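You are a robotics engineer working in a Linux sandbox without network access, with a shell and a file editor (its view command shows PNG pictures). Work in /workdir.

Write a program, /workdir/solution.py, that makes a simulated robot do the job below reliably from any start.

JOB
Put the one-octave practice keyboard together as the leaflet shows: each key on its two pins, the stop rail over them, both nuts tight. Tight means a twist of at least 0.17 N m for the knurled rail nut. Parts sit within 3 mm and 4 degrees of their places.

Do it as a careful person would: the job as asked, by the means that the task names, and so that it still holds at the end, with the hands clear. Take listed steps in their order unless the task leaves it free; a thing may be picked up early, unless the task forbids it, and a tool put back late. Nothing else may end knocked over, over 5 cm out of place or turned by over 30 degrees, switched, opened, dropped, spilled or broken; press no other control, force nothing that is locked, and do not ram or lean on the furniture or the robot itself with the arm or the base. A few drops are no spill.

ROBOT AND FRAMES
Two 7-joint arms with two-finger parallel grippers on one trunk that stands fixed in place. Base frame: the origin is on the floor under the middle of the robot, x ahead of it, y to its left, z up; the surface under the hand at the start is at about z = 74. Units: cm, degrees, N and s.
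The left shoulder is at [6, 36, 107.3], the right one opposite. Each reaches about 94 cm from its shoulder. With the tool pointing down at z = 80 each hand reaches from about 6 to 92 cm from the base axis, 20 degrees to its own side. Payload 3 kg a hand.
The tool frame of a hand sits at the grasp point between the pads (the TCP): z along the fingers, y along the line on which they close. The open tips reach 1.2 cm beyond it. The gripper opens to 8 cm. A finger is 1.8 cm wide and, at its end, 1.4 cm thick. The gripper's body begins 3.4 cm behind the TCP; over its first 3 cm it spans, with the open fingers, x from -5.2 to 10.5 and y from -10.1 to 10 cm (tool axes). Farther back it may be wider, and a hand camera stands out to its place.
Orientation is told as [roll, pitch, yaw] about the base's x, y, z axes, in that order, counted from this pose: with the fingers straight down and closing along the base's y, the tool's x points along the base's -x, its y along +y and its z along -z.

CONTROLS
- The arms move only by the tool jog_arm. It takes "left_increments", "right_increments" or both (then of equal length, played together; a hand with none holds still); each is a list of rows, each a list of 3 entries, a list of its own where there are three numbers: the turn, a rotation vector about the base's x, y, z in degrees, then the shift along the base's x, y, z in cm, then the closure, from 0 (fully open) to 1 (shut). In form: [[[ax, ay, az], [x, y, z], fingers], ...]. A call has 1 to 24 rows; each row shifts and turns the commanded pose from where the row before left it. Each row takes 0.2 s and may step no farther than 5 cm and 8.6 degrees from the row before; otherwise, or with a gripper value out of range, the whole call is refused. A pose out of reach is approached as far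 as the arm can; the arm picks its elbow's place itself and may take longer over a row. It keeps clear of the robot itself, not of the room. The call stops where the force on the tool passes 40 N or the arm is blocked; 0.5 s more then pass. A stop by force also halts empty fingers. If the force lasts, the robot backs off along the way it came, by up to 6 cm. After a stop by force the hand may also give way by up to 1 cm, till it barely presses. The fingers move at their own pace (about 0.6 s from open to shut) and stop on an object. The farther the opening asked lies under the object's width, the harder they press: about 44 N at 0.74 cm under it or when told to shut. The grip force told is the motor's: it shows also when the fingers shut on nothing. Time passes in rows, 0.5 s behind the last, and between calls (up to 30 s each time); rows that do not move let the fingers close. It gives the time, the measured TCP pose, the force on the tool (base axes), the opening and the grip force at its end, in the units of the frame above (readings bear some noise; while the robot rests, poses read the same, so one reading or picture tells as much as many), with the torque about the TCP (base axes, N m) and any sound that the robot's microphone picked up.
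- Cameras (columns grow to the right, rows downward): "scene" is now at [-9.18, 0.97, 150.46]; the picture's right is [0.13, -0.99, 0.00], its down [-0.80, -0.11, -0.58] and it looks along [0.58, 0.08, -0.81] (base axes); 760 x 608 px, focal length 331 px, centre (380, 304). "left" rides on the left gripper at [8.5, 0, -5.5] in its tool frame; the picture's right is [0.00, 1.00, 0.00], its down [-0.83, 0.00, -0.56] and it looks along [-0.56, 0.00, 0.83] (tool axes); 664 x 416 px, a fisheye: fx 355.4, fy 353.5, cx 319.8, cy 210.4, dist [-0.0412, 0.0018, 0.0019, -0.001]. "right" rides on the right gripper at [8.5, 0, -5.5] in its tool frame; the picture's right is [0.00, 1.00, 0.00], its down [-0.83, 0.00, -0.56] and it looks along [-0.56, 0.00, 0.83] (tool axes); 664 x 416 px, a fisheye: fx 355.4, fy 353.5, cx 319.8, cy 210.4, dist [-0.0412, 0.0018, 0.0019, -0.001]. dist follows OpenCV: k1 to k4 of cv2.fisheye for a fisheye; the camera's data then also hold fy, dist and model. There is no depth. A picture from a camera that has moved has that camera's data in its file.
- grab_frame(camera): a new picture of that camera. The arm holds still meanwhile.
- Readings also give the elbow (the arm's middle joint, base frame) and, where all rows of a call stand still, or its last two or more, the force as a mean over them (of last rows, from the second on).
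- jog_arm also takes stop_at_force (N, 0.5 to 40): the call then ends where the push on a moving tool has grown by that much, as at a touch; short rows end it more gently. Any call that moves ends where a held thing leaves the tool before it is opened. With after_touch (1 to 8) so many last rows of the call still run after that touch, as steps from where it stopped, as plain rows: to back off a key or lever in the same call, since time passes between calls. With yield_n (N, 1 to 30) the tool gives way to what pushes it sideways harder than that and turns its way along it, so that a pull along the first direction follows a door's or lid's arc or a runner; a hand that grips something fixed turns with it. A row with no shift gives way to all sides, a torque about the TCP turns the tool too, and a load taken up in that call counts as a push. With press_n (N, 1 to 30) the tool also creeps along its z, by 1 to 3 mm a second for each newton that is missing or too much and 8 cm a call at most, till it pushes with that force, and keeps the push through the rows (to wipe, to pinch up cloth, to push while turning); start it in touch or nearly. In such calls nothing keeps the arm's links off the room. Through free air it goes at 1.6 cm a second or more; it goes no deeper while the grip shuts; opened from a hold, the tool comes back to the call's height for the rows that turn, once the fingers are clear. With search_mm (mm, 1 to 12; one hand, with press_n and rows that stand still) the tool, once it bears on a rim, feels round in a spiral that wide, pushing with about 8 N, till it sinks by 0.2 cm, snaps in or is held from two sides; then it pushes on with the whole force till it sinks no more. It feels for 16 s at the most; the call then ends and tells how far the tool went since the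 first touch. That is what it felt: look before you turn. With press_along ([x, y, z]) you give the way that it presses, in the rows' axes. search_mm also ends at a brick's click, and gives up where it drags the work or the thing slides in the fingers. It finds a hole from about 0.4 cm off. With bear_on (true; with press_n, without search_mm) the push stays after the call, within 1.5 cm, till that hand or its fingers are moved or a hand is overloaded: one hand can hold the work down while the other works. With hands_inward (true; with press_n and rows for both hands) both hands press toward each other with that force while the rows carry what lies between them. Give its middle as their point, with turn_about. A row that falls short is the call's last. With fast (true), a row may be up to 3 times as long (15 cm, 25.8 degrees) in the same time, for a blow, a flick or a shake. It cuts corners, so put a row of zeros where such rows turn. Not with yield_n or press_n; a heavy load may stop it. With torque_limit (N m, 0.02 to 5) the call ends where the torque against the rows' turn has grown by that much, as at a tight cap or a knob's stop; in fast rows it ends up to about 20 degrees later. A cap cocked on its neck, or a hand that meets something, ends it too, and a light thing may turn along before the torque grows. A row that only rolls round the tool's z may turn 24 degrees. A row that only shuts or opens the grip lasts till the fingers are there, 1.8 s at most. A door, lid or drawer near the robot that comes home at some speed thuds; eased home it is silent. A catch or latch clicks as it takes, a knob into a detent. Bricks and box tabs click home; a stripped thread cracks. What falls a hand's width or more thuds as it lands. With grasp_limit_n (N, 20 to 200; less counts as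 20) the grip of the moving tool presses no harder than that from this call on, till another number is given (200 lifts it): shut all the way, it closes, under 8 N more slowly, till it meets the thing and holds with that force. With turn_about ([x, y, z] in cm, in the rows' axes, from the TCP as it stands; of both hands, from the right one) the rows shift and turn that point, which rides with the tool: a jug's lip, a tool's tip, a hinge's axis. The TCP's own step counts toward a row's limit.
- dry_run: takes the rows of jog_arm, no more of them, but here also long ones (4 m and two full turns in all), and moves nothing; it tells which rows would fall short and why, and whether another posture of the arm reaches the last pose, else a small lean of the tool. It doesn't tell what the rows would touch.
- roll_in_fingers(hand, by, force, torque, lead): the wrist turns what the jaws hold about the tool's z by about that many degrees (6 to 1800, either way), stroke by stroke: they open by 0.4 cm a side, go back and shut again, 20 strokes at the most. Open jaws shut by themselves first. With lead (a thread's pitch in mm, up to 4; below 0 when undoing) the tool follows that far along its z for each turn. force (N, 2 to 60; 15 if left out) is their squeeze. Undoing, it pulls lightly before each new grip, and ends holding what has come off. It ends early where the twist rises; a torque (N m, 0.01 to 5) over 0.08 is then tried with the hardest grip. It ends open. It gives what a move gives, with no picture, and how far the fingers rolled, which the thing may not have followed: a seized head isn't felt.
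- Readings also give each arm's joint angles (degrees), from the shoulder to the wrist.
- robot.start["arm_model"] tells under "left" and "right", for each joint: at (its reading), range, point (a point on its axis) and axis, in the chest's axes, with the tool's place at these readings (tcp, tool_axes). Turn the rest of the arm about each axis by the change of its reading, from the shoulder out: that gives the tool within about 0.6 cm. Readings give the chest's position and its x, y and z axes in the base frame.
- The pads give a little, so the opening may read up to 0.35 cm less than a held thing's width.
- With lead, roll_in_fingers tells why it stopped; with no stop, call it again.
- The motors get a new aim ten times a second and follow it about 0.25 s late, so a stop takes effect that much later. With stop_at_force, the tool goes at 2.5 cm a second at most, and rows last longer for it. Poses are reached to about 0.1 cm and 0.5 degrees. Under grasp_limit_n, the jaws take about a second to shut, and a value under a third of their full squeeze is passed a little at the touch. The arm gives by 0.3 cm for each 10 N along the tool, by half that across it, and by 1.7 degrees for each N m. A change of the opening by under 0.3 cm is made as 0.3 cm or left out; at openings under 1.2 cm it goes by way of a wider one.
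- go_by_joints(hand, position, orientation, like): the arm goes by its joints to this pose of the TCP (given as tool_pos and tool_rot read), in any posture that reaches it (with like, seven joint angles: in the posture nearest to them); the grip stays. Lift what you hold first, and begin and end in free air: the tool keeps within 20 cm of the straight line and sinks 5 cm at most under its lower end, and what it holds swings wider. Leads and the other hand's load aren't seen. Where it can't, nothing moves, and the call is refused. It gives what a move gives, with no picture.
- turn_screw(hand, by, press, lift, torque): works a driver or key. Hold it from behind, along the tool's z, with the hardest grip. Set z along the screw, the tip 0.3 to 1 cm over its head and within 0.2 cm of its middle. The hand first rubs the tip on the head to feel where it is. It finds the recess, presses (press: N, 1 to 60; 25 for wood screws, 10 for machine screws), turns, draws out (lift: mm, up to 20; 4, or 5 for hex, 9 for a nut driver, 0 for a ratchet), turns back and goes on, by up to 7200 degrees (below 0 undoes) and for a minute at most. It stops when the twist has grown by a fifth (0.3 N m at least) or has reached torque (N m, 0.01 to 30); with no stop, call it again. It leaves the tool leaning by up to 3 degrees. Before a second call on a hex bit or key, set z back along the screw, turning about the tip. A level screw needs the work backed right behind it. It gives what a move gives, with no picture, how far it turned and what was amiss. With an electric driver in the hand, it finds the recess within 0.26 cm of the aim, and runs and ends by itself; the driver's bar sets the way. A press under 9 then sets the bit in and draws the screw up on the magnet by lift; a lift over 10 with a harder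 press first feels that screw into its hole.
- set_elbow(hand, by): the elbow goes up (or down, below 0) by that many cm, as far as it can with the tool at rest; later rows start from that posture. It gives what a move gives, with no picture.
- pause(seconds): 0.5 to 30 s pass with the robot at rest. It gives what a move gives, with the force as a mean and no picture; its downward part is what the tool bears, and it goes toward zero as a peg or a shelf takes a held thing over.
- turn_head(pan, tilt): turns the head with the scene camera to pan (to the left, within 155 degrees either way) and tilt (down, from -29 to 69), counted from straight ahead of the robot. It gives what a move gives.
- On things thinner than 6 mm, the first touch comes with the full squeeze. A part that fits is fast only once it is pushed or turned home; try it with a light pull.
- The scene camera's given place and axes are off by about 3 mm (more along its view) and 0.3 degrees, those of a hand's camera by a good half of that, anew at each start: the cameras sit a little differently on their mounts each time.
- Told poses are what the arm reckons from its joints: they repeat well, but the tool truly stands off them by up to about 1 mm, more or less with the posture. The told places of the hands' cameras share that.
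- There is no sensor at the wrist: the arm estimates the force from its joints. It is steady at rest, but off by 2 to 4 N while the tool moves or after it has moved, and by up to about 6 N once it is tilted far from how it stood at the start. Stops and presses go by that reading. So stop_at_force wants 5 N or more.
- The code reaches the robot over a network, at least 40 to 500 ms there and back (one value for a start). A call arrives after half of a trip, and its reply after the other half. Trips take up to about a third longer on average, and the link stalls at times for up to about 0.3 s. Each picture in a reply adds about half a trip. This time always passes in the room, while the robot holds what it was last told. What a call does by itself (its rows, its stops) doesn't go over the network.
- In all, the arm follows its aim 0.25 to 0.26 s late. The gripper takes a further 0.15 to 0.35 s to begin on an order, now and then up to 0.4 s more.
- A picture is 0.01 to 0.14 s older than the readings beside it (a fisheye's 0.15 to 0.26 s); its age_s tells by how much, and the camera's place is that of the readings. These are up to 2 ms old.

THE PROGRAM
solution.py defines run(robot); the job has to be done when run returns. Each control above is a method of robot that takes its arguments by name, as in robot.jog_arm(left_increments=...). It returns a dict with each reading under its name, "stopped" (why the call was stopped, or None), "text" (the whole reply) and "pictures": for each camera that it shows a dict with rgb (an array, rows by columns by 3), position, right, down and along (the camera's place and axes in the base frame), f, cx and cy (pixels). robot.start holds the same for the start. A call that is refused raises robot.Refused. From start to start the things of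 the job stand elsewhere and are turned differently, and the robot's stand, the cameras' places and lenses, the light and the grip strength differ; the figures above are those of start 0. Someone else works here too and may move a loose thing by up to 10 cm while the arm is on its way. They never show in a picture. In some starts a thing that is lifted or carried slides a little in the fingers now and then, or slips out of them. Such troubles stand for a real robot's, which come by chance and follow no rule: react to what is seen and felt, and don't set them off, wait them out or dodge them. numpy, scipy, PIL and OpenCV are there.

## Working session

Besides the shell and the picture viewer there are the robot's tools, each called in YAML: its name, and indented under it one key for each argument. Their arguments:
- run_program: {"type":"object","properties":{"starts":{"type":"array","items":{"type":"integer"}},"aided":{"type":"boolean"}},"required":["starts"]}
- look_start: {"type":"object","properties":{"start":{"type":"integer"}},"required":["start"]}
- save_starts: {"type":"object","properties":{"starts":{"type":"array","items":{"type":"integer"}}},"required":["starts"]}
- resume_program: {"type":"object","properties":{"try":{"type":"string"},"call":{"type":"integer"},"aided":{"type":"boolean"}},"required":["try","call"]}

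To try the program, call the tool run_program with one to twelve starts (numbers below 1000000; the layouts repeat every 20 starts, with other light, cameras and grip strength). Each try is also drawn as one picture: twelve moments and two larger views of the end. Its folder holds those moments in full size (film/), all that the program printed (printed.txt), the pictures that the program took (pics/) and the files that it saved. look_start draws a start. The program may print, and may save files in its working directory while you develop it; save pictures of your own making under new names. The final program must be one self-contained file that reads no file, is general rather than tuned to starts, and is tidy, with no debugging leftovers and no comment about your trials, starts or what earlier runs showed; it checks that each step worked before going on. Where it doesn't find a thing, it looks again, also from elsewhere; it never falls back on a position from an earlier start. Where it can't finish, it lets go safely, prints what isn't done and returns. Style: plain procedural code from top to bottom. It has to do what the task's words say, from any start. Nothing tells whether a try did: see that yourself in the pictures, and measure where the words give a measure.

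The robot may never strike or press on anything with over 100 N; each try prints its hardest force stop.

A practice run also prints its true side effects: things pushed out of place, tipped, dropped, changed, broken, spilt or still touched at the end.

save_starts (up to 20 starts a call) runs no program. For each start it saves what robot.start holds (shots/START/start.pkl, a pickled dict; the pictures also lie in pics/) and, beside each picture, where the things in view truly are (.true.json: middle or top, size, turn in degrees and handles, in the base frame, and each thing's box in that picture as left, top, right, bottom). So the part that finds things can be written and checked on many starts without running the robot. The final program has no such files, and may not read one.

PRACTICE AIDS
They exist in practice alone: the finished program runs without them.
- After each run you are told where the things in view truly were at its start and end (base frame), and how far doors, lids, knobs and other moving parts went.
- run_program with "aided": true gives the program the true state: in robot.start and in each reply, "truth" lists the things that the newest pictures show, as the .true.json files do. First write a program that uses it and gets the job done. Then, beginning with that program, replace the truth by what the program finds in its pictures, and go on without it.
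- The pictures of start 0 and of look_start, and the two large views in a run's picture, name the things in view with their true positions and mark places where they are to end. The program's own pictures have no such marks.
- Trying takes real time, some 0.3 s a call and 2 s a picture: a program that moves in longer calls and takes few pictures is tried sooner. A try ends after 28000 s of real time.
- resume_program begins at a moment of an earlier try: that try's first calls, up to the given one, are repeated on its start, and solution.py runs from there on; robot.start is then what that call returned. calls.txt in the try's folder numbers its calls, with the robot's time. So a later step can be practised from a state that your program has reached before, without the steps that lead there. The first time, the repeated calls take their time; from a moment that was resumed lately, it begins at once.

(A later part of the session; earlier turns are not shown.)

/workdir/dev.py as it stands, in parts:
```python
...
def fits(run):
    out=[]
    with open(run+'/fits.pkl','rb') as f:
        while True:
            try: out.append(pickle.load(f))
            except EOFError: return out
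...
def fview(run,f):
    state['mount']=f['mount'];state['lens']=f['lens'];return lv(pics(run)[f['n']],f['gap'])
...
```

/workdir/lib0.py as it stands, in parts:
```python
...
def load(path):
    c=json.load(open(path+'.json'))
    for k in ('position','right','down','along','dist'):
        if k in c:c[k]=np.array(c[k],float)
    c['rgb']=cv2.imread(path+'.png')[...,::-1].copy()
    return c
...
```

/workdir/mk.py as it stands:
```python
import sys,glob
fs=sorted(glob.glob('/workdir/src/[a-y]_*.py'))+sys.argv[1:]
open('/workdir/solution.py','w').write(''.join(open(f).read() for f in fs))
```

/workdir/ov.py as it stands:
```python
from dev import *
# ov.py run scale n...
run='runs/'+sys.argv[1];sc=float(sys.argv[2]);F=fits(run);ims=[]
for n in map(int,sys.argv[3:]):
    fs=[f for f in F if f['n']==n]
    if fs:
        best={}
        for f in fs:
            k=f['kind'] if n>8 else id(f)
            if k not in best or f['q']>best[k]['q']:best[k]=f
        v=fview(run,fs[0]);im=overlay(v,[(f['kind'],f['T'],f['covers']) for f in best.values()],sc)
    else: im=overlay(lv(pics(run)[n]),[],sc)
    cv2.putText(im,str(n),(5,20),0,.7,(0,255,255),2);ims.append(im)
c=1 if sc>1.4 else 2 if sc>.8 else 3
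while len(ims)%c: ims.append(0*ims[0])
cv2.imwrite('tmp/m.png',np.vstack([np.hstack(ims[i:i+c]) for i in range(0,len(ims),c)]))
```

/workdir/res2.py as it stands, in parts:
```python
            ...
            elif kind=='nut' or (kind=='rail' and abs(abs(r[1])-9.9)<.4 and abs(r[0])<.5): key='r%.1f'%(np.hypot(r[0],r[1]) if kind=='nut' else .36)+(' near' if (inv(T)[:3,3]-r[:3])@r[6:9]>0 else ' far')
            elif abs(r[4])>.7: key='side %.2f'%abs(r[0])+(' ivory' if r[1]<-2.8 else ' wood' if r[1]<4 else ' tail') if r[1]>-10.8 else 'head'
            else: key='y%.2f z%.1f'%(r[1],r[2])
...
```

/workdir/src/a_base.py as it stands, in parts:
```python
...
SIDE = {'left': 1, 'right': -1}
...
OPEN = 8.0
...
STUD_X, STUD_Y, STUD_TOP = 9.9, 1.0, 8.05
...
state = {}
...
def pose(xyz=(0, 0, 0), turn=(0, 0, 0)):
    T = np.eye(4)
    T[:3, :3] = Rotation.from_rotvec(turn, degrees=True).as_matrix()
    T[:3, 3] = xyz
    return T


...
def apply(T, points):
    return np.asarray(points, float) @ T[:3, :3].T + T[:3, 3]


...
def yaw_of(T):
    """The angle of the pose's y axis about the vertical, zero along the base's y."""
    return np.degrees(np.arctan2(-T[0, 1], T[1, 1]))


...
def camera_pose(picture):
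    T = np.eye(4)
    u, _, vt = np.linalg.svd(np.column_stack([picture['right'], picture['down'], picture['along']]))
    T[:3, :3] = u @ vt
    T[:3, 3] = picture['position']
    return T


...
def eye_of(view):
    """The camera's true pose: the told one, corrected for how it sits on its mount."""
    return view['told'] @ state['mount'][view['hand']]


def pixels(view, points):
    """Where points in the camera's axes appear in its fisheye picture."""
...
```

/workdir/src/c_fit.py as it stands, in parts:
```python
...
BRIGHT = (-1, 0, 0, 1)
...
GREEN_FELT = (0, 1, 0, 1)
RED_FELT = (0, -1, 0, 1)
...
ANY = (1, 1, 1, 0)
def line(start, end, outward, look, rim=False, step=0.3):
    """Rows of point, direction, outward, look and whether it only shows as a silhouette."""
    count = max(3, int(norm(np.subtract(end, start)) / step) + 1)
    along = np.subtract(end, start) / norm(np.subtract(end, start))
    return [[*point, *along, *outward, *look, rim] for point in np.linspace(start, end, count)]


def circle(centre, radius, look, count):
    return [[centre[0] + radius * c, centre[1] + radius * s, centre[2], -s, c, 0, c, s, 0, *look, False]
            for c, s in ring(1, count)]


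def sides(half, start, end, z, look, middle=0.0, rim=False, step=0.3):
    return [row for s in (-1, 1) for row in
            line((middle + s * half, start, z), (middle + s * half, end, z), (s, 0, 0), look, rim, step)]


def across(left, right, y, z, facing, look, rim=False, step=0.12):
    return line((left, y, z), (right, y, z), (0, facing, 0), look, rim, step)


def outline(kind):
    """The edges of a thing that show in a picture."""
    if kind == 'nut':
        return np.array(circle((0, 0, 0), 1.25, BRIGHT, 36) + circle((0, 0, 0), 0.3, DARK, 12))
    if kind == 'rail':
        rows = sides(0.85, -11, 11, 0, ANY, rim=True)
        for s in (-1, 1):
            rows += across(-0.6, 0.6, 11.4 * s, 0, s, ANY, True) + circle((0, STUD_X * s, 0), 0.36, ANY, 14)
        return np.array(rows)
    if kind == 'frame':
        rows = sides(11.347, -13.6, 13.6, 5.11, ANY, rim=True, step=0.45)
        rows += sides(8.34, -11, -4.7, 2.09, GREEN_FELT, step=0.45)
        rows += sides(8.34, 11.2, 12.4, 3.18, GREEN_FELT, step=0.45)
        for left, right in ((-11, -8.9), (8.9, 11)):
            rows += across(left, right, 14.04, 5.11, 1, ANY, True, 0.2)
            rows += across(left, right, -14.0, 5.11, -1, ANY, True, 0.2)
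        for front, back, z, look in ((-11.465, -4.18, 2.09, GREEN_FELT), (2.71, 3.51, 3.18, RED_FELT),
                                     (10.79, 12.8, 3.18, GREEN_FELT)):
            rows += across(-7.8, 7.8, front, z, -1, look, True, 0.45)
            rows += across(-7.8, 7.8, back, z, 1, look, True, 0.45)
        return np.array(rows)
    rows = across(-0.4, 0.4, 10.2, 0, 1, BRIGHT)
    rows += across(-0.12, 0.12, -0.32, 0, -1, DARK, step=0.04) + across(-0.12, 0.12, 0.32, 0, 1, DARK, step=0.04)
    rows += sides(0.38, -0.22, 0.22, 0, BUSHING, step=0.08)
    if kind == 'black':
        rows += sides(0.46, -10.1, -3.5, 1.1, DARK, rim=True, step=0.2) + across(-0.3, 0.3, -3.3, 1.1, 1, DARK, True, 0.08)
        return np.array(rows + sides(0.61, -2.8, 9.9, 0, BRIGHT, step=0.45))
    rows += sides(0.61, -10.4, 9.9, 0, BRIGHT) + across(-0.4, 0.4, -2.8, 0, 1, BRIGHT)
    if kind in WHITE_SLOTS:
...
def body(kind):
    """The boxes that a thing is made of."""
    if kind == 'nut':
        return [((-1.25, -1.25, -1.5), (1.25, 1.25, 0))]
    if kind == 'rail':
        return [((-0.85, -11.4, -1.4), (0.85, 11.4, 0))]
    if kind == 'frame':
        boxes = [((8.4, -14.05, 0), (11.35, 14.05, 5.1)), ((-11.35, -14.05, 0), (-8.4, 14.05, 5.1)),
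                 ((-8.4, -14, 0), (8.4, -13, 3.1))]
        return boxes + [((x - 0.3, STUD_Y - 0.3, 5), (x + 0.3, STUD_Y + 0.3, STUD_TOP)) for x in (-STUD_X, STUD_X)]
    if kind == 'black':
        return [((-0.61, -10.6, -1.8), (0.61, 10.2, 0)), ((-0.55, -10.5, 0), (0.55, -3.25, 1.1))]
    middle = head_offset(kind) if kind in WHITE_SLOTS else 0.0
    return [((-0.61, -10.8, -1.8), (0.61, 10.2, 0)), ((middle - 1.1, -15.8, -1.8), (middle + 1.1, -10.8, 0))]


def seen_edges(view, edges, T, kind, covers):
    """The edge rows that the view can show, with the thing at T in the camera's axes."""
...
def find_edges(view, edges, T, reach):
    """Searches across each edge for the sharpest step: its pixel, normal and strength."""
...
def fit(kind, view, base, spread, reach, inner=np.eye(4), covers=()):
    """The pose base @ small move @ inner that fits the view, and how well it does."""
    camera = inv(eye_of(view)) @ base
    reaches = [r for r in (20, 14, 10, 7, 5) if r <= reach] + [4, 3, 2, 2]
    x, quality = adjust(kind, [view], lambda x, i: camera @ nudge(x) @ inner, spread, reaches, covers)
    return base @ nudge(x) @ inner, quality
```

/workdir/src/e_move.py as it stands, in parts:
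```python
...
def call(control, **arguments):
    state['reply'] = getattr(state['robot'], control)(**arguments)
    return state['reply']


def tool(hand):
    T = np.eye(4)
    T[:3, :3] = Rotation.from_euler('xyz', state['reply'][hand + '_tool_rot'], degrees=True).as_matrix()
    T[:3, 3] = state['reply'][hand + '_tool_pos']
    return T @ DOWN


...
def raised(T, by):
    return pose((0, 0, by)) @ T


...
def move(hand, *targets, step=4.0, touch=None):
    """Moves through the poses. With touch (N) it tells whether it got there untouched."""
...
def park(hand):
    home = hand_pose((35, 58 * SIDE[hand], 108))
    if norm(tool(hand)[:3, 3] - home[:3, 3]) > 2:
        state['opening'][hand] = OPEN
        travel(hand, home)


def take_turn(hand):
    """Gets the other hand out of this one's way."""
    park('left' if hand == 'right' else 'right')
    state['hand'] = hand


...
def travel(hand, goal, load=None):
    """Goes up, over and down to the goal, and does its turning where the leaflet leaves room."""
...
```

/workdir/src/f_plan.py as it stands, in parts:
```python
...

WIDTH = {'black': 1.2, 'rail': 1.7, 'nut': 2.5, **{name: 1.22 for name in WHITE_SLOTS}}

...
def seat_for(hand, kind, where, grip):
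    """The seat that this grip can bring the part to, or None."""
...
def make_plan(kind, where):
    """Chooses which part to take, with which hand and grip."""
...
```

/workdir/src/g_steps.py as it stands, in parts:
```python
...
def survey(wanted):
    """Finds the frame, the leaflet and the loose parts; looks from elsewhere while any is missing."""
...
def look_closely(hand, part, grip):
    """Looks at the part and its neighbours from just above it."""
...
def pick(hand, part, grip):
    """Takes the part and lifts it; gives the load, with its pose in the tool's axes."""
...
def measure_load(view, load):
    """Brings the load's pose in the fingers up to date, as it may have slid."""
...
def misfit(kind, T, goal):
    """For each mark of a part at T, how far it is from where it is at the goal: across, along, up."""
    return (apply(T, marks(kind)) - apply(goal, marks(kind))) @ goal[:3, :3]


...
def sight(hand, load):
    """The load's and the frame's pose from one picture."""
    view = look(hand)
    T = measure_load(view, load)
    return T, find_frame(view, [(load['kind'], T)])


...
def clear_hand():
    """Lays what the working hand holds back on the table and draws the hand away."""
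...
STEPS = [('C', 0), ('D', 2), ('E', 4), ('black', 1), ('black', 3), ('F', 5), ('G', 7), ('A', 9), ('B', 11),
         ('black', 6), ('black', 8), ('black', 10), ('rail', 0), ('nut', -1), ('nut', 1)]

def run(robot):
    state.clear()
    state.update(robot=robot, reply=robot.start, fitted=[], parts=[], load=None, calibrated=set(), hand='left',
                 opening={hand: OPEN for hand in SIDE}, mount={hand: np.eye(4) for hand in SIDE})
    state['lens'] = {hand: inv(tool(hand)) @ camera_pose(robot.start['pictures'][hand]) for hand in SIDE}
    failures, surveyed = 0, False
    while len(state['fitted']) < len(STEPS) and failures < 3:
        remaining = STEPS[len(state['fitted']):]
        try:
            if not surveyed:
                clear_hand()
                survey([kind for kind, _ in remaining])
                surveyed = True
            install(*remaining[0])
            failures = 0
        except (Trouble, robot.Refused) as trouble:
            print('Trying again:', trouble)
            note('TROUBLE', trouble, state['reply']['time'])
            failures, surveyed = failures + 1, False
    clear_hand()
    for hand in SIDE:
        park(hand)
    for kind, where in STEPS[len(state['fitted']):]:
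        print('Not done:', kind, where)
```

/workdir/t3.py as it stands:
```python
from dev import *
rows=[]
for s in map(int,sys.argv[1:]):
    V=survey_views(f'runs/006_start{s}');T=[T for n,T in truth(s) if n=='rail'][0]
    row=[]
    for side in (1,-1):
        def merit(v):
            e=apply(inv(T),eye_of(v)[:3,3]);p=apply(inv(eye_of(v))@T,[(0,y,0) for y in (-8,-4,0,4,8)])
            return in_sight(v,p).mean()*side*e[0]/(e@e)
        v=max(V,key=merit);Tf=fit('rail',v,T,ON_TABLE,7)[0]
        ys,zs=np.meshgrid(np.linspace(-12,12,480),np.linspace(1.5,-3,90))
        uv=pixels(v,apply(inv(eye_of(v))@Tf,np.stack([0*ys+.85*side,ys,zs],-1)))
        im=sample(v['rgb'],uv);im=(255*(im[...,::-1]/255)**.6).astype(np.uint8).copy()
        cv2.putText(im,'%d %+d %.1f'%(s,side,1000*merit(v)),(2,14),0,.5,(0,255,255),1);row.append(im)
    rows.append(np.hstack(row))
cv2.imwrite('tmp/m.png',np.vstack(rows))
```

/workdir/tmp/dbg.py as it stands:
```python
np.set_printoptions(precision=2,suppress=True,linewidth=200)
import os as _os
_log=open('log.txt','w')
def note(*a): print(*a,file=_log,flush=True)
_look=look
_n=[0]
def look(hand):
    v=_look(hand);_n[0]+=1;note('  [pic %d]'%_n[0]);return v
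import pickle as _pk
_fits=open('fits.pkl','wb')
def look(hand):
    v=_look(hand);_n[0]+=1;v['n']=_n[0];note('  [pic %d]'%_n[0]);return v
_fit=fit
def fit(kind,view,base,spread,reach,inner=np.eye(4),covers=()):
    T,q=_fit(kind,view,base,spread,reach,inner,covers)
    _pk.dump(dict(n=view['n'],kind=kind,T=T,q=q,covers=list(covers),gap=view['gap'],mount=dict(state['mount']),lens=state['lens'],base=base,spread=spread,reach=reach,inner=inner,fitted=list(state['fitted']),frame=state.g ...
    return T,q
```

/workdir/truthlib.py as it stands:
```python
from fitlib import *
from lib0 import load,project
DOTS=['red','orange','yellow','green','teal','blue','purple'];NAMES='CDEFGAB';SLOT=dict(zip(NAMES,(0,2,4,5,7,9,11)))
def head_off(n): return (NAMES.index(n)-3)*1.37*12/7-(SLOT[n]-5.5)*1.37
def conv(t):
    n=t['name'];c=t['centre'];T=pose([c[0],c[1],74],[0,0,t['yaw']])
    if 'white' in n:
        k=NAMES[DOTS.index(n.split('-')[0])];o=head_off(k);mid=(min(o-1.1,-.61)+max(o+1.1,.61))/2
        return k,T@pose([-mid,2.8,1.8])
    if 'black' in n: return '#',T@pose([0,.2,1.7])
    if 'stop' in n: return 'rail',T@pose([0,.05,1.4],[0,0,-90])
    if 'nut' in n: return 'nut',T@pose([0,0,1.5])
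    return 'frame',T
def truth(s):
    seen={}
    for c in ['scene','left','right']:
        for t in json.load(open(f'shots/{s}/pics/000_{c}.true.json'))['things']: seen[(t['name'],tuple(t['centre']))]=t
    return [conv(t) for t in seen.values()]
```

View /workdir/tmp/m.png

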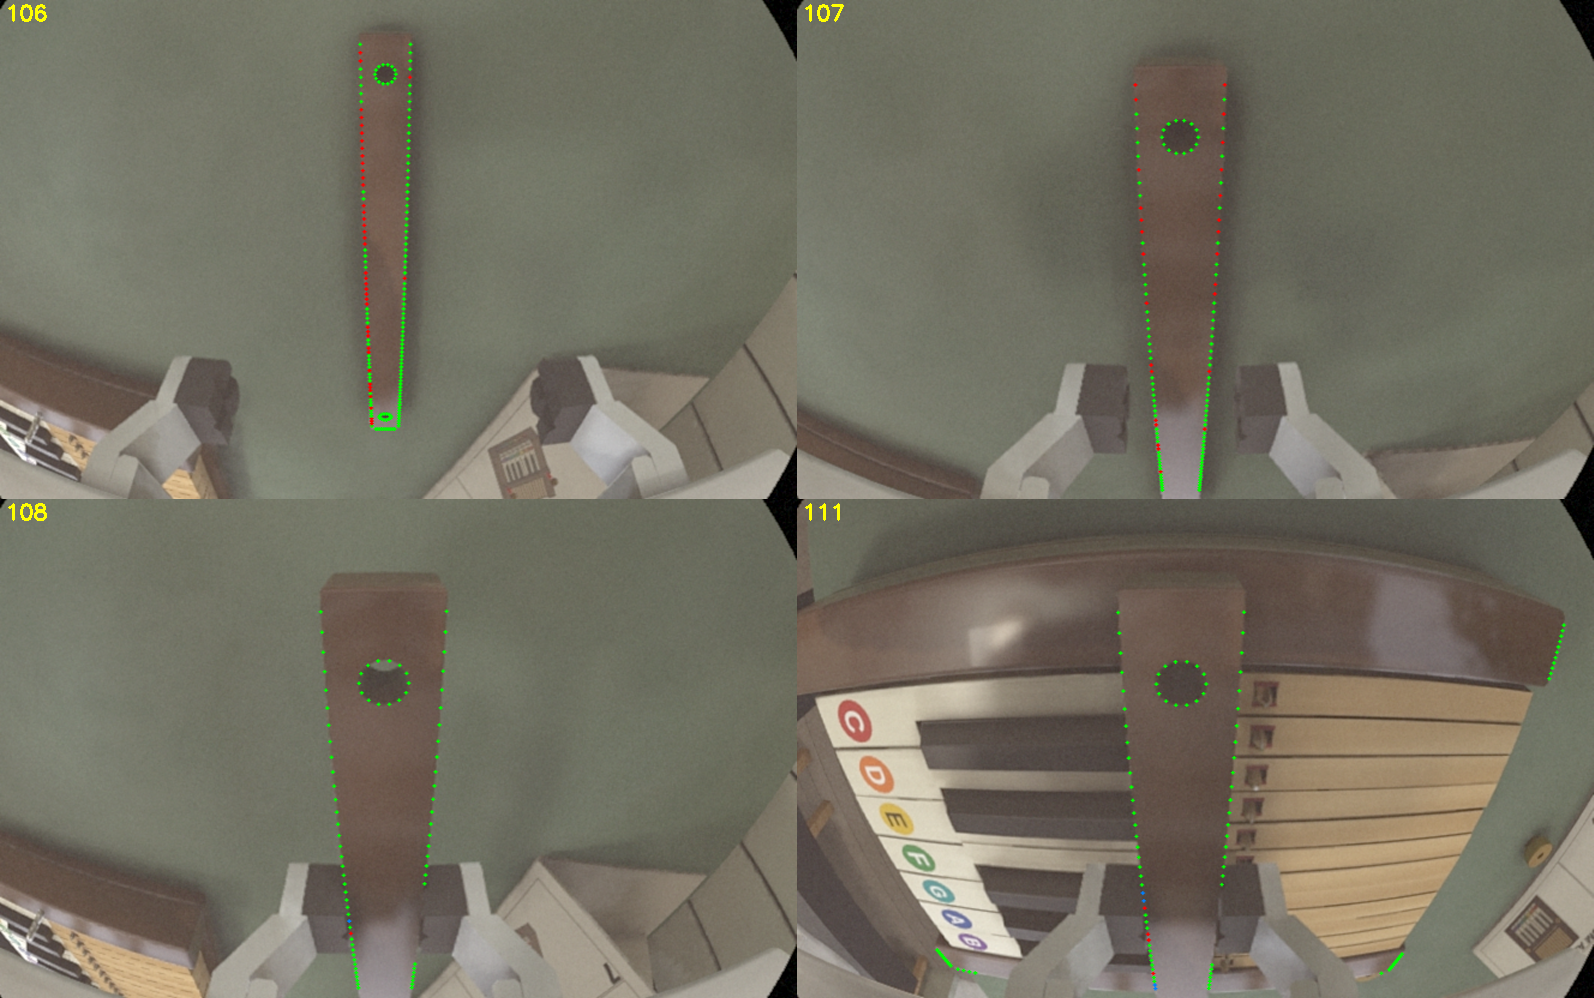

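```bash
cd /workdir && python - <<'EOF'
s=open('src/c_fit.py').read()
s=s.replace("rows = sides(0.85, -11, 11, 0, ANY, rim=True)","rows = sides(0.885, -11, 11, 0, ANY, rim=True)")
s=s.replace("return [((-0.85, -11.4, -1.4), (0.85, 11.4, 0))]","return [((-0.9, -11.4, -1.4), (0.9, 11.4, 0))]")
open('src/c_fit.py','w').write(s)
s=open('src/f_plan.py').read()
s=s.replace("WIDTH = {'black': 1.2, 'rail': 1.7,","WIDTH = {'black': 1.22, 'rail': 1.78,")
open('src/f_plan.py','w').write(s)
s=open('src/g_steps.py').read()
a=s.index("def run(robot):")
s=s[:a]+'''def assemble():
    """Takes the steps in order; after a mishap it looks the table over anew and tries again."""
    failures, surveyed = 0, False
    while len(state['fitted']) < len(STEPS) and failures < 3:
        remaining = STEPS[len(state['fitted']):]
        try:
            if not surveyed:
                clear_hand()
                survey([kind for kind, _ in remaining])
                surveyed = True
            install(*remaining[0])
            failures = 0
        except (Trouble, state['robot'].Refused) as trouble:
            print('Trying again:', trouble)
            note('TROUBLE', trouble, state['reply']['time'])
            failures, surveyed = failures + 1, False


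def run(robot):
    state.clear()
    state.update(robot=robot, reply=robot.start, fitted=[], parts=[], load=None, calibrated=set(), hand='left',
                 opening={hand: OPEN for hand in SIDE}, mount={hand: np.eye(4) for hand in SIDE})
    state['lens'] = {hand: inv(tool(hand)) @ camera_pose(robot.start['pictures'][hand]) for hand in SIDE}
    assemble()
    clear_hand()
    for hand in SIDE:
        park(hand)
    for kind, where in STEPS[len(state['fitted']):]:
        print('Not done:', kind, where)
'''
open('src/g_steps.py','w').write(s)
s=open('tmp/dbg.py').read()
s+='''
_states=open('states.pkl','wb')
_install=install
def install(kind,where):
    _pk.dump({k:v for k,v in state.items() if k not in ('robot','reply')}|{'time':state['reply']['time']},_states);_states.flush()
    _install(kind,where)
'''
open('tmp/dbg.py','w').write(s)
open('mkres.py','w').write('''from dev import *
import base64,subprocess
# mkres.py run time [test.py]: builds a solution that resumes with the state saved at that time
run='runs/'+sys.argv[1];t=float(sys.argv[2]);S=[]
if os.path.exists(run+'/states.pkl'):
    with open(run+'/states.pkl','rb') as f:
        while True:
            try:S.append(pickle.load(f))
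            except EOFError:break
    st=min(S,key=lambda s:abs(s['time']-t));t=st['time']
else:
    f=[f for f in fits(run) if len(f['fitted'])==12][0]
    st=dict(fitted=f['fitted'],mount=f['mount'],lens=f['lens'],parts=[],load=None,calibrated={'left','right'},hand='right',opening={h:8. for h in SIDE})
calls=[l.split() for l in open(run+'/calls.txt') if l[0].isdigit()]
print('call',min(calls,key=lambda c:abs(float(c[1])-t)))
open('tmp/resume.py','w').write("""
import base64 as _b
def run(robot):
    state.clear();state.update(_pk.loads(_b.b64decode(%r)));state.update(robot=robot,reply=robot.start)
    call('pause',seconds=.5)
    test()
def test():
    assemble();clear_hand()
    for hand in SIDE: park(hand)
"""%base64.b64encode(pickle.dumps(st)))
subprocess.run(['python','mk.py','tmp/dbg.py','tmp/resume.py']+sys.argv[3:])
''')
EOF
cat > tmp/t_rail2.py <<'EOF'
def test():
    survey(['rail','nut','nut'])
    plan=make_plan('rail',0);hand,part,grip=plan['hand'],plan['part'],plan['grip']
    take_turn(hand);look_closely(hand,part,grip);load=pick(hand,part,grip);seat=seat_for(hand,'rail',0,grip)
    note('grip',grip,seat)
    G=state['frame']@raised(seat,3.8)
    travel(hand,raised(G,1)@inv(load['held']),load)
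    for dx in (2.5,-2.5,0):
        move(hand,G@pose((dx,0,0))@inv(load['held']))
        T,frame=sight(hand,load);note('frame',dx,frame[:3,3],yaw_of(frame))
        if dx==-2.5: F=frame
    near=np.sign(apply(inv(load['held']),state['lens'][hand][:3,3])[1])
    G=F@raised(seat,2.85+.3)@pose((0,near*9.9,-1.4),(-near*2.5,0,0))@pose((0,-near*9.9,1.4))
    for dy in (0,-.1,.1,-.2,.2):
      for dx in (0,-.1,.1,-.2,.2):
        if abs(dx)+abs(dy)>.31: continue
        move(hand,G@pose((dx,dy,0))@inv(load['held']))
        move(hand,G@pose((dx,dy,0))@inv(load['held']))
        e0=misfit('rail',tool(hand)@load['held'],G)[int(near>0)]
        free=move(hand,raised(tool(hand),-.8),step=.1,touch=5)
        T=measure_load(look(hand),load)
        note('PROBE',dx,dy,free,e0,misfit('rail',T,G)[int(near>0)],state['reply'][hand+'_wrist_force'])
        move(hand,raised(tool(hand),.9))
EOF
python mkres.py 015_start12 555.6 tmp/t_rail2.py
```

```text
call ['343', '555.6', 's', 'jog_arm']
```

resume_program:
  try: "015_start12"
  call: 343

```text
start 12: the program ran to its end; ended at 758 s after 142 calls; force stops 0; side effects: keys rail is still touched; picture: runs/016_start12/film.png
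truly, at the start (base frame, cm): keyboard frame middle [55.1, 2.8, 78.0], turned -85.0 degrees; yellow-dotted white key middle [54.6, 19.1, 74.9], turned -87.0 degrees; black key middle [58.4, 23.5, 75.4], turned -92.0 degrees; blue-dotted white key middle [52.5, 29.1, 74.9], turned -85.0 degrees; red-dotted white key middle [54.9, 35.3, 74.9], turned -88.0 degrees; black key middle [55.6, 39.8, 75.4], turned -88.0 degrees; green-dotted white key middle [52.8, 50.6, 74.9], turned -123.0 degrees; black key middle [58.3, -13.7, 75.4], turned -94.0 degrees; purple-dotted white key middle [54.5, -17.7, 74.9], turned -90.0 degrees; black key middle [55.3, -23.6, 75.4], turned -79.0 degrees; orange-dotted white key middle [52.1, -32.9, 74.9], turned -95.0 degrees; black key middle [76.9, -30.6, 75.4], turned -134.0 degrees; teal-dotted white key middle [53.6, -50.4, 74.9], turned -51.0 degrees; key stop rail middle [77.3, 28.6, 74.7], turned 105.0 degrees; knurled rail nut middle [83.4, -1.1, 74.7], turned 175.0 degrees; knurled rail nut middle [73.7, -15.8, 74.7], turned -139.0 degrees
truly, at the end (base frame, cm): keyboard frame middle [55.1, 2.9, 78.0], turned -85.0 degrees; yellow-dotted white key middle [55.2, 5.3, 78.2], turned -85.0 degrees; black key middle [58.4, -0.2, 78.7], turned -85.0 degrees; blue-dotted white key middle [55.9, -1.7, 78.2], turned -85.0 degrees; red-dotted white key middle [54.9, 9.9, 78.2], turned -85.0 degrees; black key middle [57.6, 9.3, 78.7], turned -85.0 degrees; green-dotted white key middle [55.5, 3.0, 78.2], turned -85.0 degrees; black key middle [58.6, -3.0, 78.7], turned -85.0 degrees; purple-dotted white key middle [56.1, -4.1, 78.2], turned -85.0 degrees; black key middle [58.2, 2.4, 78.7], turned -85.0 degrees; orange-dotted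 white key middle [55.1, 7.6, 78.2], turned -85.0 degrees; black key middle [57.8, 6.6, 78.7], turned -85.0 degrees; teal-dotted white key middle [55.7, 0.6, 78.2], turned -85.0 degrees; key stop rail middle [56.0, 3.2, 83.7], turned 94.0 degrees; knurled rail nut middle [83.4, -1.1, 74.7], turned 175.0 degrees; knurled rail nut middle [73.7, -15.8, 74.7], turned -139.0 degrees
```

```bash
cd /workdir; R=$(ls -d runs/* | tail -1); grep -v -E "^   line|STOP" $R/log.txt | cut -c1-200 | head -40; grep PROBE $R/log.txt
```

```text
  [pic 1]
  [pic 2]
  [pic 3]
  [pic 4]
  [pic 5]
  [pic 6]
  [pic 7]
  [pic 8]
survey ['rail', 'nut', 'nut'] True True
  frame q0.72 [-0.16  0.09  0.   -0.02 -0.01  1.07]
  [pic 9]
  close rail q1.00 [ 0.04  0.1  -0.01  0.02 -0.   -0.04]
  [pic 10]
  close rail q1.00 [ 0.01 -0.04  0.01  0.   -0.   -0.05]
  at [-0.02  0.    0.03  0.    0.2  -0.1 ]
  gap 1.71
  [pic 11]
  held q1.00 [-0.01  0.04  0.03 -0.   -0.22 -0.09]
grip {'along': 4, 'spin': -90, 'roll': 0, 'pitch': 0, 'depth': 0.95, 'opening': 2.7800000000000002, 'cost': 0.0} [[ 0.  -1.   0.   0. ]
 [ 1.   0.   0.   1. ]
 [ 0.   0.   1.   6.6]
 [ 0.   0.   0.   1. ]]
  [pic 12]
  held q0.88 [-0.01 -0.   -0.    0.   -0.02 -0.01]
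  frame q0.75 [-0.01  0.11  0.03  0.01  0.    0.79]
frame 2.5 [54.87  2.85 74.03] -86.14332121971637
  [pic 13]
  held q1.00 [ 0.   -0.   -0.    0.   -0.02  0.01]
  frame q0.88 [-0.09  0.14  0.02  0.   -0.01  0.58]
frame -2.5 [54.99  2.95 74.02] -85.5588793631097
  [pic 14]
  held q0.75 [-0.   -0.   -0.    0.   -0.04  0.  ]
  frame q1.00 [ 0.    0.1   0.02 -0.   -0.01  0.5 ]
frame 0 [55.09  2.95 74.02] -85.06215779979473
  [pic 15]
  held q0.88 [ 0.    0.    0.    0.   -0.02 -0.02]
PROBE 0 0 True [ 0.04 -0.08 -0.01] [-0.06 -0.06 -0.81] [0.0, 0.3, -1.0]
  [pic 16]
  held q0.75 [ 0.    0.    0.   -0.   -0.02 -0.01]
PROBE -0.1 0 True [-0.08  0.01 -0.01] [-0.08  0.01 -0.8 ] [0.8, 0.8, -0.6]
PROBE 0 0 True [ 0.04 -0.08 -0.01] [-0.06 -0.06 -0.81] [0.0, 0.3, -1.0]
PROBE -0.1 0 True [-0.08  0.01 -0.01] [-0.08  0.01 -0.8 ] [0.8, 0.8, -0.6]
PROBE 0.1 0 True [ 0.14 -0.05 -0.01] [ 0.05  0.05 -0.81] [-0.2, 0.8, -0.8]
PROBE -0.2 0 False [-0.26 -0.06 -0.07] [-0.27 -0.03 -0.31] [0.2, 1.4, 0.7]
PROBE 0.2 0 True [ 0.11 -0.01  0.02] [ 0.08  0.11 -0.76] [-0.6, 0.8, -1.3]
PROBE 0 -0.1 True [ 0.03 -0.06  0.05] [-0.03 -0.04 -0.74] [-0.1, 0.8, -0.7]
PROBE -0.1 -0.1 False [-0.12 -0.1   0.02] [-0.11 -0.02 -0.4 ] [0.1, 0.7, 0.5]
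PROBE 0.1 -0.1 True [ 0.13 -0.16  0.05] [ 0.1  -0.06 -0.8 ] [-1.0, 3.5, -1.6]
PROBE -0.2 -0.1 False [-0.27 -0.13 -0.02] [-0.36 -0.09 -0.28] [-0.7, 1.3, -1.2]
PROBE 0.2 -0.1 True [ 0.21 -0.09 -0.08] [ 0.08 -0.04 -0.81] [-1.3, 0.9, -0.5]
PROBE 0 0.1 True [0.01 0.11 0.05] [-0.07  0.1  -0.69] [0.9, -1.8, 0.3]
PROBE -0.1 0.1 False [-0.08  0.07 -0.01] [-0.16  0.11 -0.32] [0.4, 0.9, -0.1]
PROBE 0.1 0.1 True [0.05 0.09 0.03] [-0.01  0.09 -0.8 ] [-0.2, 0.4, -0.6]
PROBE -0.2 0.1 False [-0.24  0.16 -0.07] [-0.28  0.2  -0.33] [-0.4, 1.2, 0.3]
PROBE 0.2 0.1 False [0.22 0.06 0.07] [ 0.11  0.11 -0.38] [-0.8, 0.7, -0.9]
PROBE 0 -0.2 True [-0.02 -0.24  0.01] [-0.07 -0.09 -0.82] [-0.8, 0.5, -2.0]
PROBE -0.1 -0.2 False [-0.09 -0.14 -0.03] [-0.16 -0.17 -0.36] [0.8, -0.1, -0.9]
PROBE 0.1 -0.2 True [ 0.2  -0.23 -0.01] [ 0.09 -0.1  -0.71] [-0.1, 3.9, -0.3]
PROBE 0 0.2 False [-0.06  0.23 -0.03] [-0.12  0.3  -0.35] [-1.7, -0.1, -0.7]
PROBE -0.1 0.2 False [-0.16  0.19  0.07] [-0.26  0.27 -0.37] [-0.9, 0.2, -0.5]
PROBE 0.1 0.2 False [ 0.13  0.17 -0.  ] [ 0.05  0.21 -0.37] [-0.8, 0.3, -1.6]
```

```bash
cd /workdir; python - <<'EOF'
from dev import *
run='runs/016_start12';F=fits(run);P=[None]+[f for f in sorted(glob.glob(run+'/pics/*_*t.png'),key=lambda f:int(os.path.basename(f).split('_')[0])) if '/000_' not in f]
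print(len(P),P[1:4],P[-1]);print(max(f['n'] for f in F))
EOF
python ov.py 016_start12 1.2 12 13 14 15
```

```text
36 ['runs/016_start12/pics/393_left.png', 'runs/016_start12/pics/395_left.png', 'runs/016_start12/pics/397_left.png'] runs/016_start12/pics/535_left.png
35
```

View /workdir/tmp/m.png

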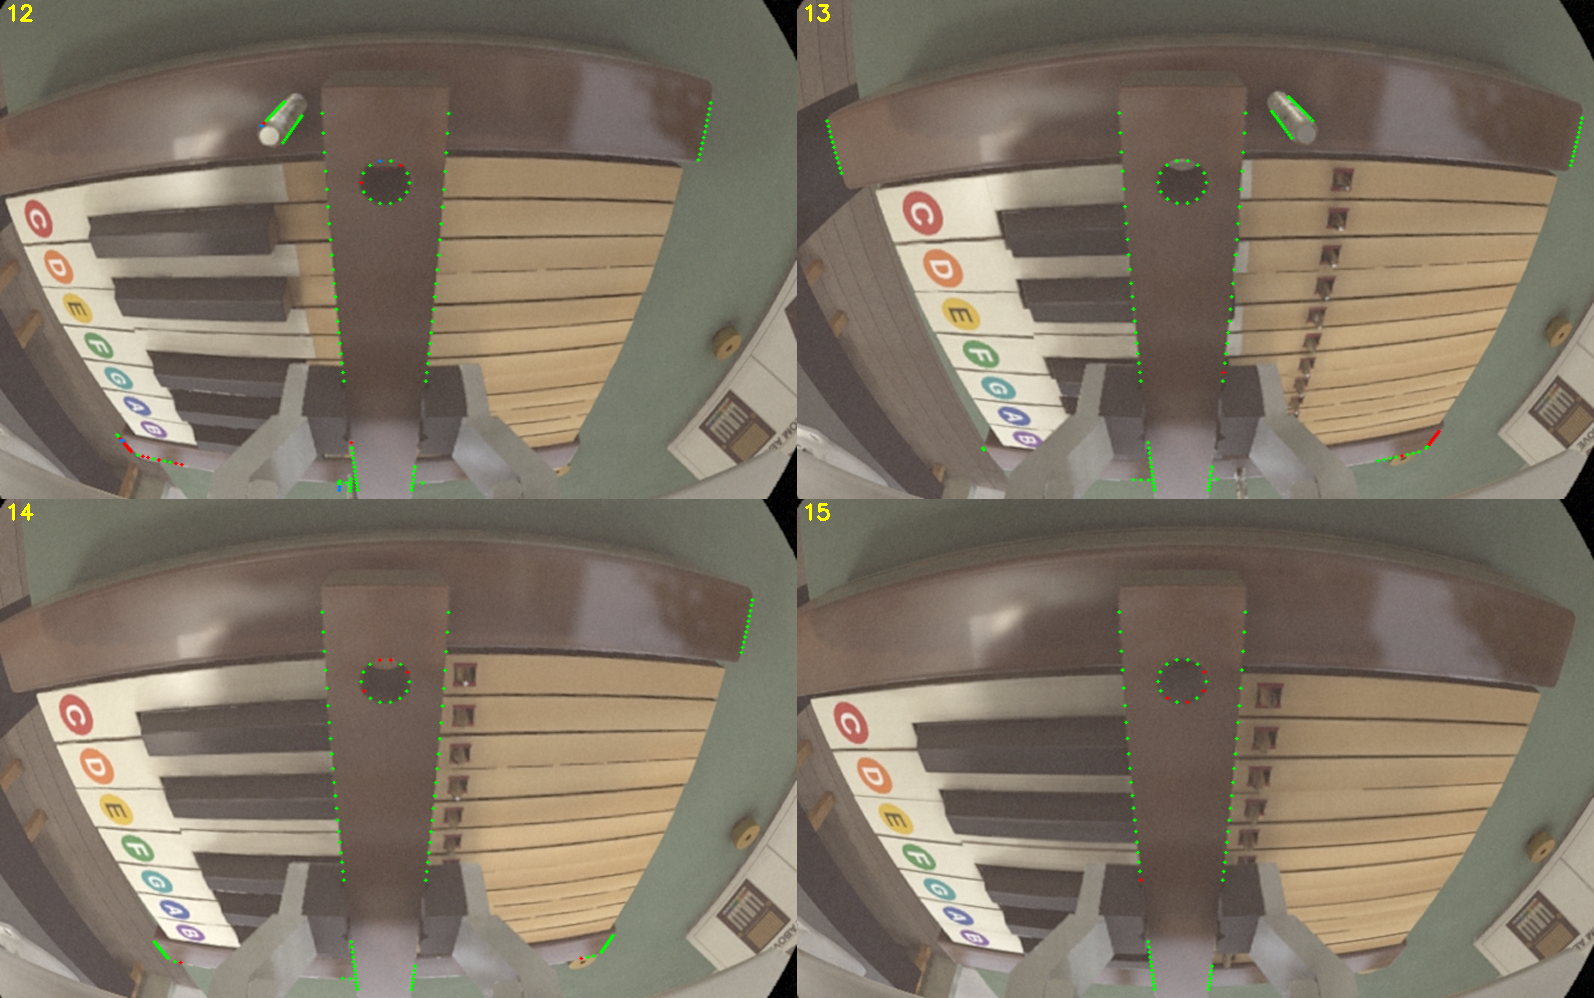

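```bash
cd /workdir && grep -E "^   line|^  in " runs/015_start12/log.txt | head -90 | cut -c1-70 | paste - - - | column -t -s$'\t' | head -40; python - <<'EOF'
import re,numpy as np
L=open('runs/015_start12/log.txt').read().split('\n');last=None;D=[];n=0;N=[]
for l in L:
    if l.startswith('   line'): last=np.array(l[l.index('[')+1:l.index(']')].split(),float);n+=1
    if l.startswith('  in '):
        e=np.array(l[l.index('[')+1:l.index(']')].split(),float);D.append(np.r_[last[[0,1,3]],e[[0,1,3]],n]);n=0
D=np.array(D);np.set_printoptions(precision=3,suppress=True)
print(D[:13].mean(0),D[:13].std(0));print(D[13:].mean(0),D[13:].std(0))
EOF
```

```text
[-0.004  0.01   0.012  0.    -0.009  0.013  3.769] [0.02  0.027 0.024 0.02  0.047 0.03  2.326]
[ 0.018  0.003  0.003 -0.065  0.012 -0.066  6.75 ] [0.053 0.031 0.043 0.049 0.048 0.05  1.963]bash: column: command not found
```

```bash
cd /workdir && python - <<'EOF'
s=open('src/c_fit.py').read()
s=s.replace("""        rows += sides(8.34, -11, -4.7, 2.09, GREEN_FELT, step=0.45)
""","""        rows += sides(11.4, -13.6, 13.6, 0.05, RED_FELT, step=0.45)
        for s, key in ((-1, 'C'), (1, 'B')):
            if key in dict(state['fitted']):
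                rows += line((8.45 * s, -12.4, 5.11), (8.45 * s, 13, 5.11), (-s, 0, 0), BRIGHT, True, 0.45)
        rows += sides(8.34, -11, -4.7, 2.09, GREEN_FELT, step=0.45)
""")
open('src/c_fit.py','w').write(s)
EOF
cat > res3.py <<'EOF'
from dev import *
from collections import defaultdict
acc=defaultdict(list)
for run in sys.argv[1:]:
    run='runs/'+run;F=fits(run)
    for f in F:
        if f['kind']!='frame' or f['n']<9 or f['q']<.3: continue
        v=fview(run,f);state['fitted']=f['fitted']
        Tw,q=fit('frame',v,f['T'],f['spread'],3,covers=f['covers'])
        T=inv(eye_of(v))@Tw;e=seen_edges(v,outline('frame'),T,'frame',f['covers']);eye=inv(T)[:3,3]
        p,n,c=find_edges(v,e,T,3);uv=pixels(v,apply(T,e[:,:3]));m=((p-uv)*n).sum(1)
        s=((pixels(v,apply(T,e[:,:3]+.01*e[:,6:9]))-uv)*n).sum(1)/.01
        for r,mm,ss,cc in zip(e,m,s,c):
            ang=np.degrees(np.arctan2((eye-r[:3])@r[6:9],eye[2]-r[2]))
            if abs(r[5])>.9: key='post'
            elif abs(r[4])>.7: key='x%.2f z%.1f a%+03d'%(abs(r[0]),r[2],20*round(ang/20))
            else: key='y%.2f z%.1f'%(r[1],r[2])
            acc[key].append((mm,mm/ss,cc))
for k in sorted(acc):
    a=np.array(acc[k]);g=a[a[:,2]>2]
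    if len(g)>20:print(k,'n',len(a),'ok %.2f'%(len(g)/len(a)),'px %.2f'%np.median(g[:,0]),'cm %.3f'%np.median(g[:,1]),'mad %.2f'%np.median(abs(g[:,0]-np.median(g[:,0]))),'c %.0f'%np.median(g[:,2]))
EOF
python res3.py 015_start12
```

```text
post n 1624 ok 0.99 px -0.05 cm -0.002 mad 0.17 c 19
x11.35 z5.1 a-20 n 672 ok 1.00 px -0.00 cm -0.000 mad 0.25 c 14
x11.35 z5.1 a-40 n 1468 ok 0.99 px -0.03 cm -0.002 mad 0.24 c 15
x11.35 z5.1 a-60 n 1306 ok 1.00 px 0.02 cm 0.002 mad 0.28 c 16
x11.35 z5.1 a-80 n 36 ok 1.00 px 0.11 cm 0.023 mad 0.26 c 15
x11.40 z0.1 a+00 n 2318 ok 0.61 px 0.41 cm 0.022 mad 0.76 c 3
x8.34 z2.1 a-20 n 45 ok 0.78 px -0.12 cm -0.007 mad 0.33 c 4
x8.34 z2.1 a-40 n 65 ok 0.97 px -0.24 cm -0.017 mad 0.33 c 5
x8.34 z3.2 a-40 n 41 ok 1.00 px 0.05 cm 0.005 mad 0.81 c 4
x8.34 z3.2 a-60 n 24 ok 0.92 px -0.30 cm -0.032 mad 0.37 c 4
x8.45 z5.1 a-20 n 1856 ok 0.98 px 0.04 cm 0.002 mad 0.18 c 11
y-14.00 z5.1 n 630 ok 1.00 px 0.06 cm 0.007 mad 0.15 c 11
y-4.18 z2.1 n 179 ok 0.89 px -0.06 cm -0.003 mad 0.24 c 10
y12.80 z3.2 n 472 ok 0.20 px -0.06 cm -0.005 mad 0.66 c 3
y14.04 z5.1 n 1554 ok 0.99 px 0.05 cm 0.005 mad 0.15 c 16
y3.51 z3.2 n 603 ok 0.80 px -0.10 cm -0.005 mad 0.36 c 8
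```

```bash
cd /workdir && python - <<'EOF'
s=open('src/c_fit.py').read()
s=s.replace("""        rows += sides(11.4, -13.6, 13.6, 0.05, RED_FELT, step=0.45)
""","")
s=s.replace("""        for front, back, z, look in ((-11.465, -4.18, 2.09, GREEN_FELT), (2.71, 3.51, 3.18, RED_FELT),
                                     (10.79, 12.8, 3.18, GREEN_FELT)):
            rows += across(-7.8, 7.8, front, z, -1, look, True, 0.45)
            rows += across(-7.8, 7.8, back, z, 1, look, True, 0.45)
""","""        for y, z, facing, look in ((-11.465, 2.09, -1, GREEN_FELT), (-4.18, 2.09, 1, GREEN_FELT),
                                   (2.71, 3.18, -1, RED_FELT), (3.51, 3.18, 1, RED_FELT), (10.79, 3.18, -1, GREEN_FELT)):
            rows += across(-7.8, 7.8, y, z, facing, look, True, 0.45)
""")
s=s.replace("""            rows += across(-0.6, 0.6, 11.4 * s, 0, s, ANY, True) + circle((0, STUD_X * s, 0), 0.36, ANY, 14)""",
"""            rows += across(-0.6, 0.6, 11.4 * s, 0, s, ANY) + across(-0.6, 0.6, 11.4 * s, -1.4, s, ANY)
            rows += circle((0, STUD_X * s, 0), 0.36, ANY, 14)""")
open('src/c_fit.py','w').write(s)
s=open('res2.py').read()
s=s.replace("if r[1]>-10.8 else 'head'","if r[1]>-10.8 or kind=='rail' else 'head'").replace("key='y%.2f z%.1f'%(r[1],r[2])","key='y%.2f z%.1f'%(r[1],r[2])+(' near' if (inv(T)[:3,3]-r[:3])@r[6:9]>0 else ' far')")
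open('res2.py','w').write(s)
EOF
python res2.py rail 016_start12 | cut -c1-300;  python res2.py rail 015_start12 | cut -c1-300
```

```text
held r0.4 far n 200 ok 1.00 px 0.61 cm 0.012 mad 0.45 c 5
held r0.4 near n 150 ok 1.00 px 1.05 cm 0.019 mad 0.46 c 7
held side 0.89 tail n 1000 ok 1.00 px -0.02 cm -0.000 mad 0.27 c 7
held side 0.89 wood n 473 ok 0.99 px -0.09 cm -0.004 mad 0.51 c 9
held y11.40 z-1.4 near n 275 ok 1.00 px 0.04 cm 0.001 mad 0.24 c 4
held y11.40 z0.0 near n 275 ok 1.00 px -0.30 cm -0.005 mad 0.57 c 5
near r0.4 far n 8 ok 1.00 px -0.01 cm -0.000 mad 0.17 c 8
near r0.4 near n 6 ok 1.00 px 0.77 cm 0.019 mad 0.25 c 8
near side 0.89 ivory n 26 ok 1.00 px 0.24 cm 0.013 mad 0.15 c 19
near side 0.89 tail n 48 ok 1.00 px 0.04 cm 0.001 mad 0.20 c 8
near side 0.89 wood n 44 ok 1.00 px 0.21 cm 0.008 mad 0.22 c 11
near y11.40 z-1.4 near n 11 ok 1.00 px -0.20 cm -0.006 mad 0.38 c 3
near y11.40 z0.0 near n 11 ok 1.00 px -0.35 cm -0.008 mad 0.32 c 7
table r0.4 far n 16 ok 1.00 px 0.00 cm 0.000 mad 0.27 c 10
table r0.4 near n 12 ok 1.00 px 0.24 cm 0.016 mad 0.12 c 9
table side 0.89 ivory n 56 ok 1.00 px 0.30 cm 0.022 mad 0.19 c 9
table side 0.89 tail n 48 ok 1.00 px 0.31 cm 0.014 mad 0.15 c 9
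table side 0.89 wood n 44 ok 1.00 px 0.37 cm 0.019 mad 0.28 c 9
table y-11.40 z0.0 far n 11 ok 1.00 px -0.80 cm -0.124 mad 0.13 c 11
table y11.40 z-1.4 near n 11 ok 1.00 px -2.05 cm -0.098 mad 0.36 c 7
table y11.40 z0.0 near n 11 ok 1.00 px -0.15 cm -0.007 mad 0.23 c 7
table [(9, 0.82)]
near [(10, 0.97)]
held [(11, 0.93), (12, 0.9), (13, 0.87), (14, 0.93), (15, 0.97), (16, 1.0), (17, 0.87), (18, 0.9), (19, 0.9), (20, 0.87), (21, 0.93), (22, 0.87), (23, 0.67), (24, 0.93), (25, 0.93), (26, 0.93), (27, 0.9), (28, 0.8), (29, 0.8), (30, 0.93), (31, 0.83), (32, 1.0), (33, 0.93), (34, 0.93), (35, 0.87)]
held r0.4 far n 312 ok 1.00 px 0.10 cm 0.002 mad 0.37 c 7
held r0.4 near n 234 ok 1.00 px 0.66 cm 0.012 mad 0.43 c 7
held side 0.89 tail n 1556 ok 1.00 px -1.20 cm -0.025 mad 0.40 c 8
held side 0.89 wood n 622 ok 0.99 px -0.48 cm -0.017 mad 0.43 c 10
held y11.40 z-1.4 near n 429 ok 0.99 px -2.18 cm -0.046 mad 0.68 c 4
held y11.40 z0.0 near n 429 ok 1.00 px -2.28 cm -0.039 mad 0.76 c 5
near r0.4 far n 24 ok 1.00 px 0.24 cm 0.006 mad 0.31 c 8
near r0.4 near n 18 ok 1.00 px 0.72 cm 0.018 mad 0.23 c 9
near side 0.89 ivory n 76 ok 1.00 px 0.31 cm 0.017 mad 0.15 c 20
near side 0.89 tail n 144 ok 1.00 px -0.03 cm -0.001 mad 0.26 c 8
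near side 0.89 wood n 132 ok 1.00 px 0.22 cm 0.009 mad 0.23 c 11
near y11.40 z-1.4 near n 33 ok 0.97 px -0.84 cm -0.024 mad 0.56 c 3
near y11.40 z0.0 near n 33 ok 1.00 px -0.01 cm -0.000 mad 0.26 c 6
table r0.4 far n 48 ok 1.00 px -0.21 cm -0.011 mad 0.41 c 13
table r0.4 near n 36 ok 1.00 px 0.21 cm 0.014 mad 0.22 c 12
table side 0.89 ivory n 168 ok 1.00 px 0.36 cm 0.025 mad 0.24 c 11
table side 0.89 tail n 144 ok 1.00 px 0.34 cm 0.015 mad 0.27 c 10
table side 0.89 wood n 132 ok 1.00 px 0.30 cm 0.016 mad 0.28 c 10
table y-11.40 z0.0 far n 33 ok 1.00 px -0.83 cm -0.128 mad 0.27 c 13
table y11.40 z-1.4 near n 33 ok 1.00 px -2.40 cm -0.114 mad 0.21 c 9
table y11.40 z0.0 near n 33 ok 1.00 px -0.03 cm -0.001 mad 0.26 c 9
table [(106, 0.78), (129, 0.78), (152, 0.73)]
near [(107, 0.87), (130, 0.93), (153, 0.73)]
held [(108, 0.97), (109, 0.4), (110, 0.23), (111, 0.47), (112, 0.47), (113, 0.53), (114, 0.37), (115, 0.37), (116, 0.7), (117, 0.4), (118, 0.33), (119, 0.37), (120, 0.33), (131, 0.93), (132, 0.37), (133, 0.4), (134, 0.5), (135, 0.47), (136, 0.53), (137, 0.6), (138, 0.4), (139, 0.53), (140, 0.37), (1
```

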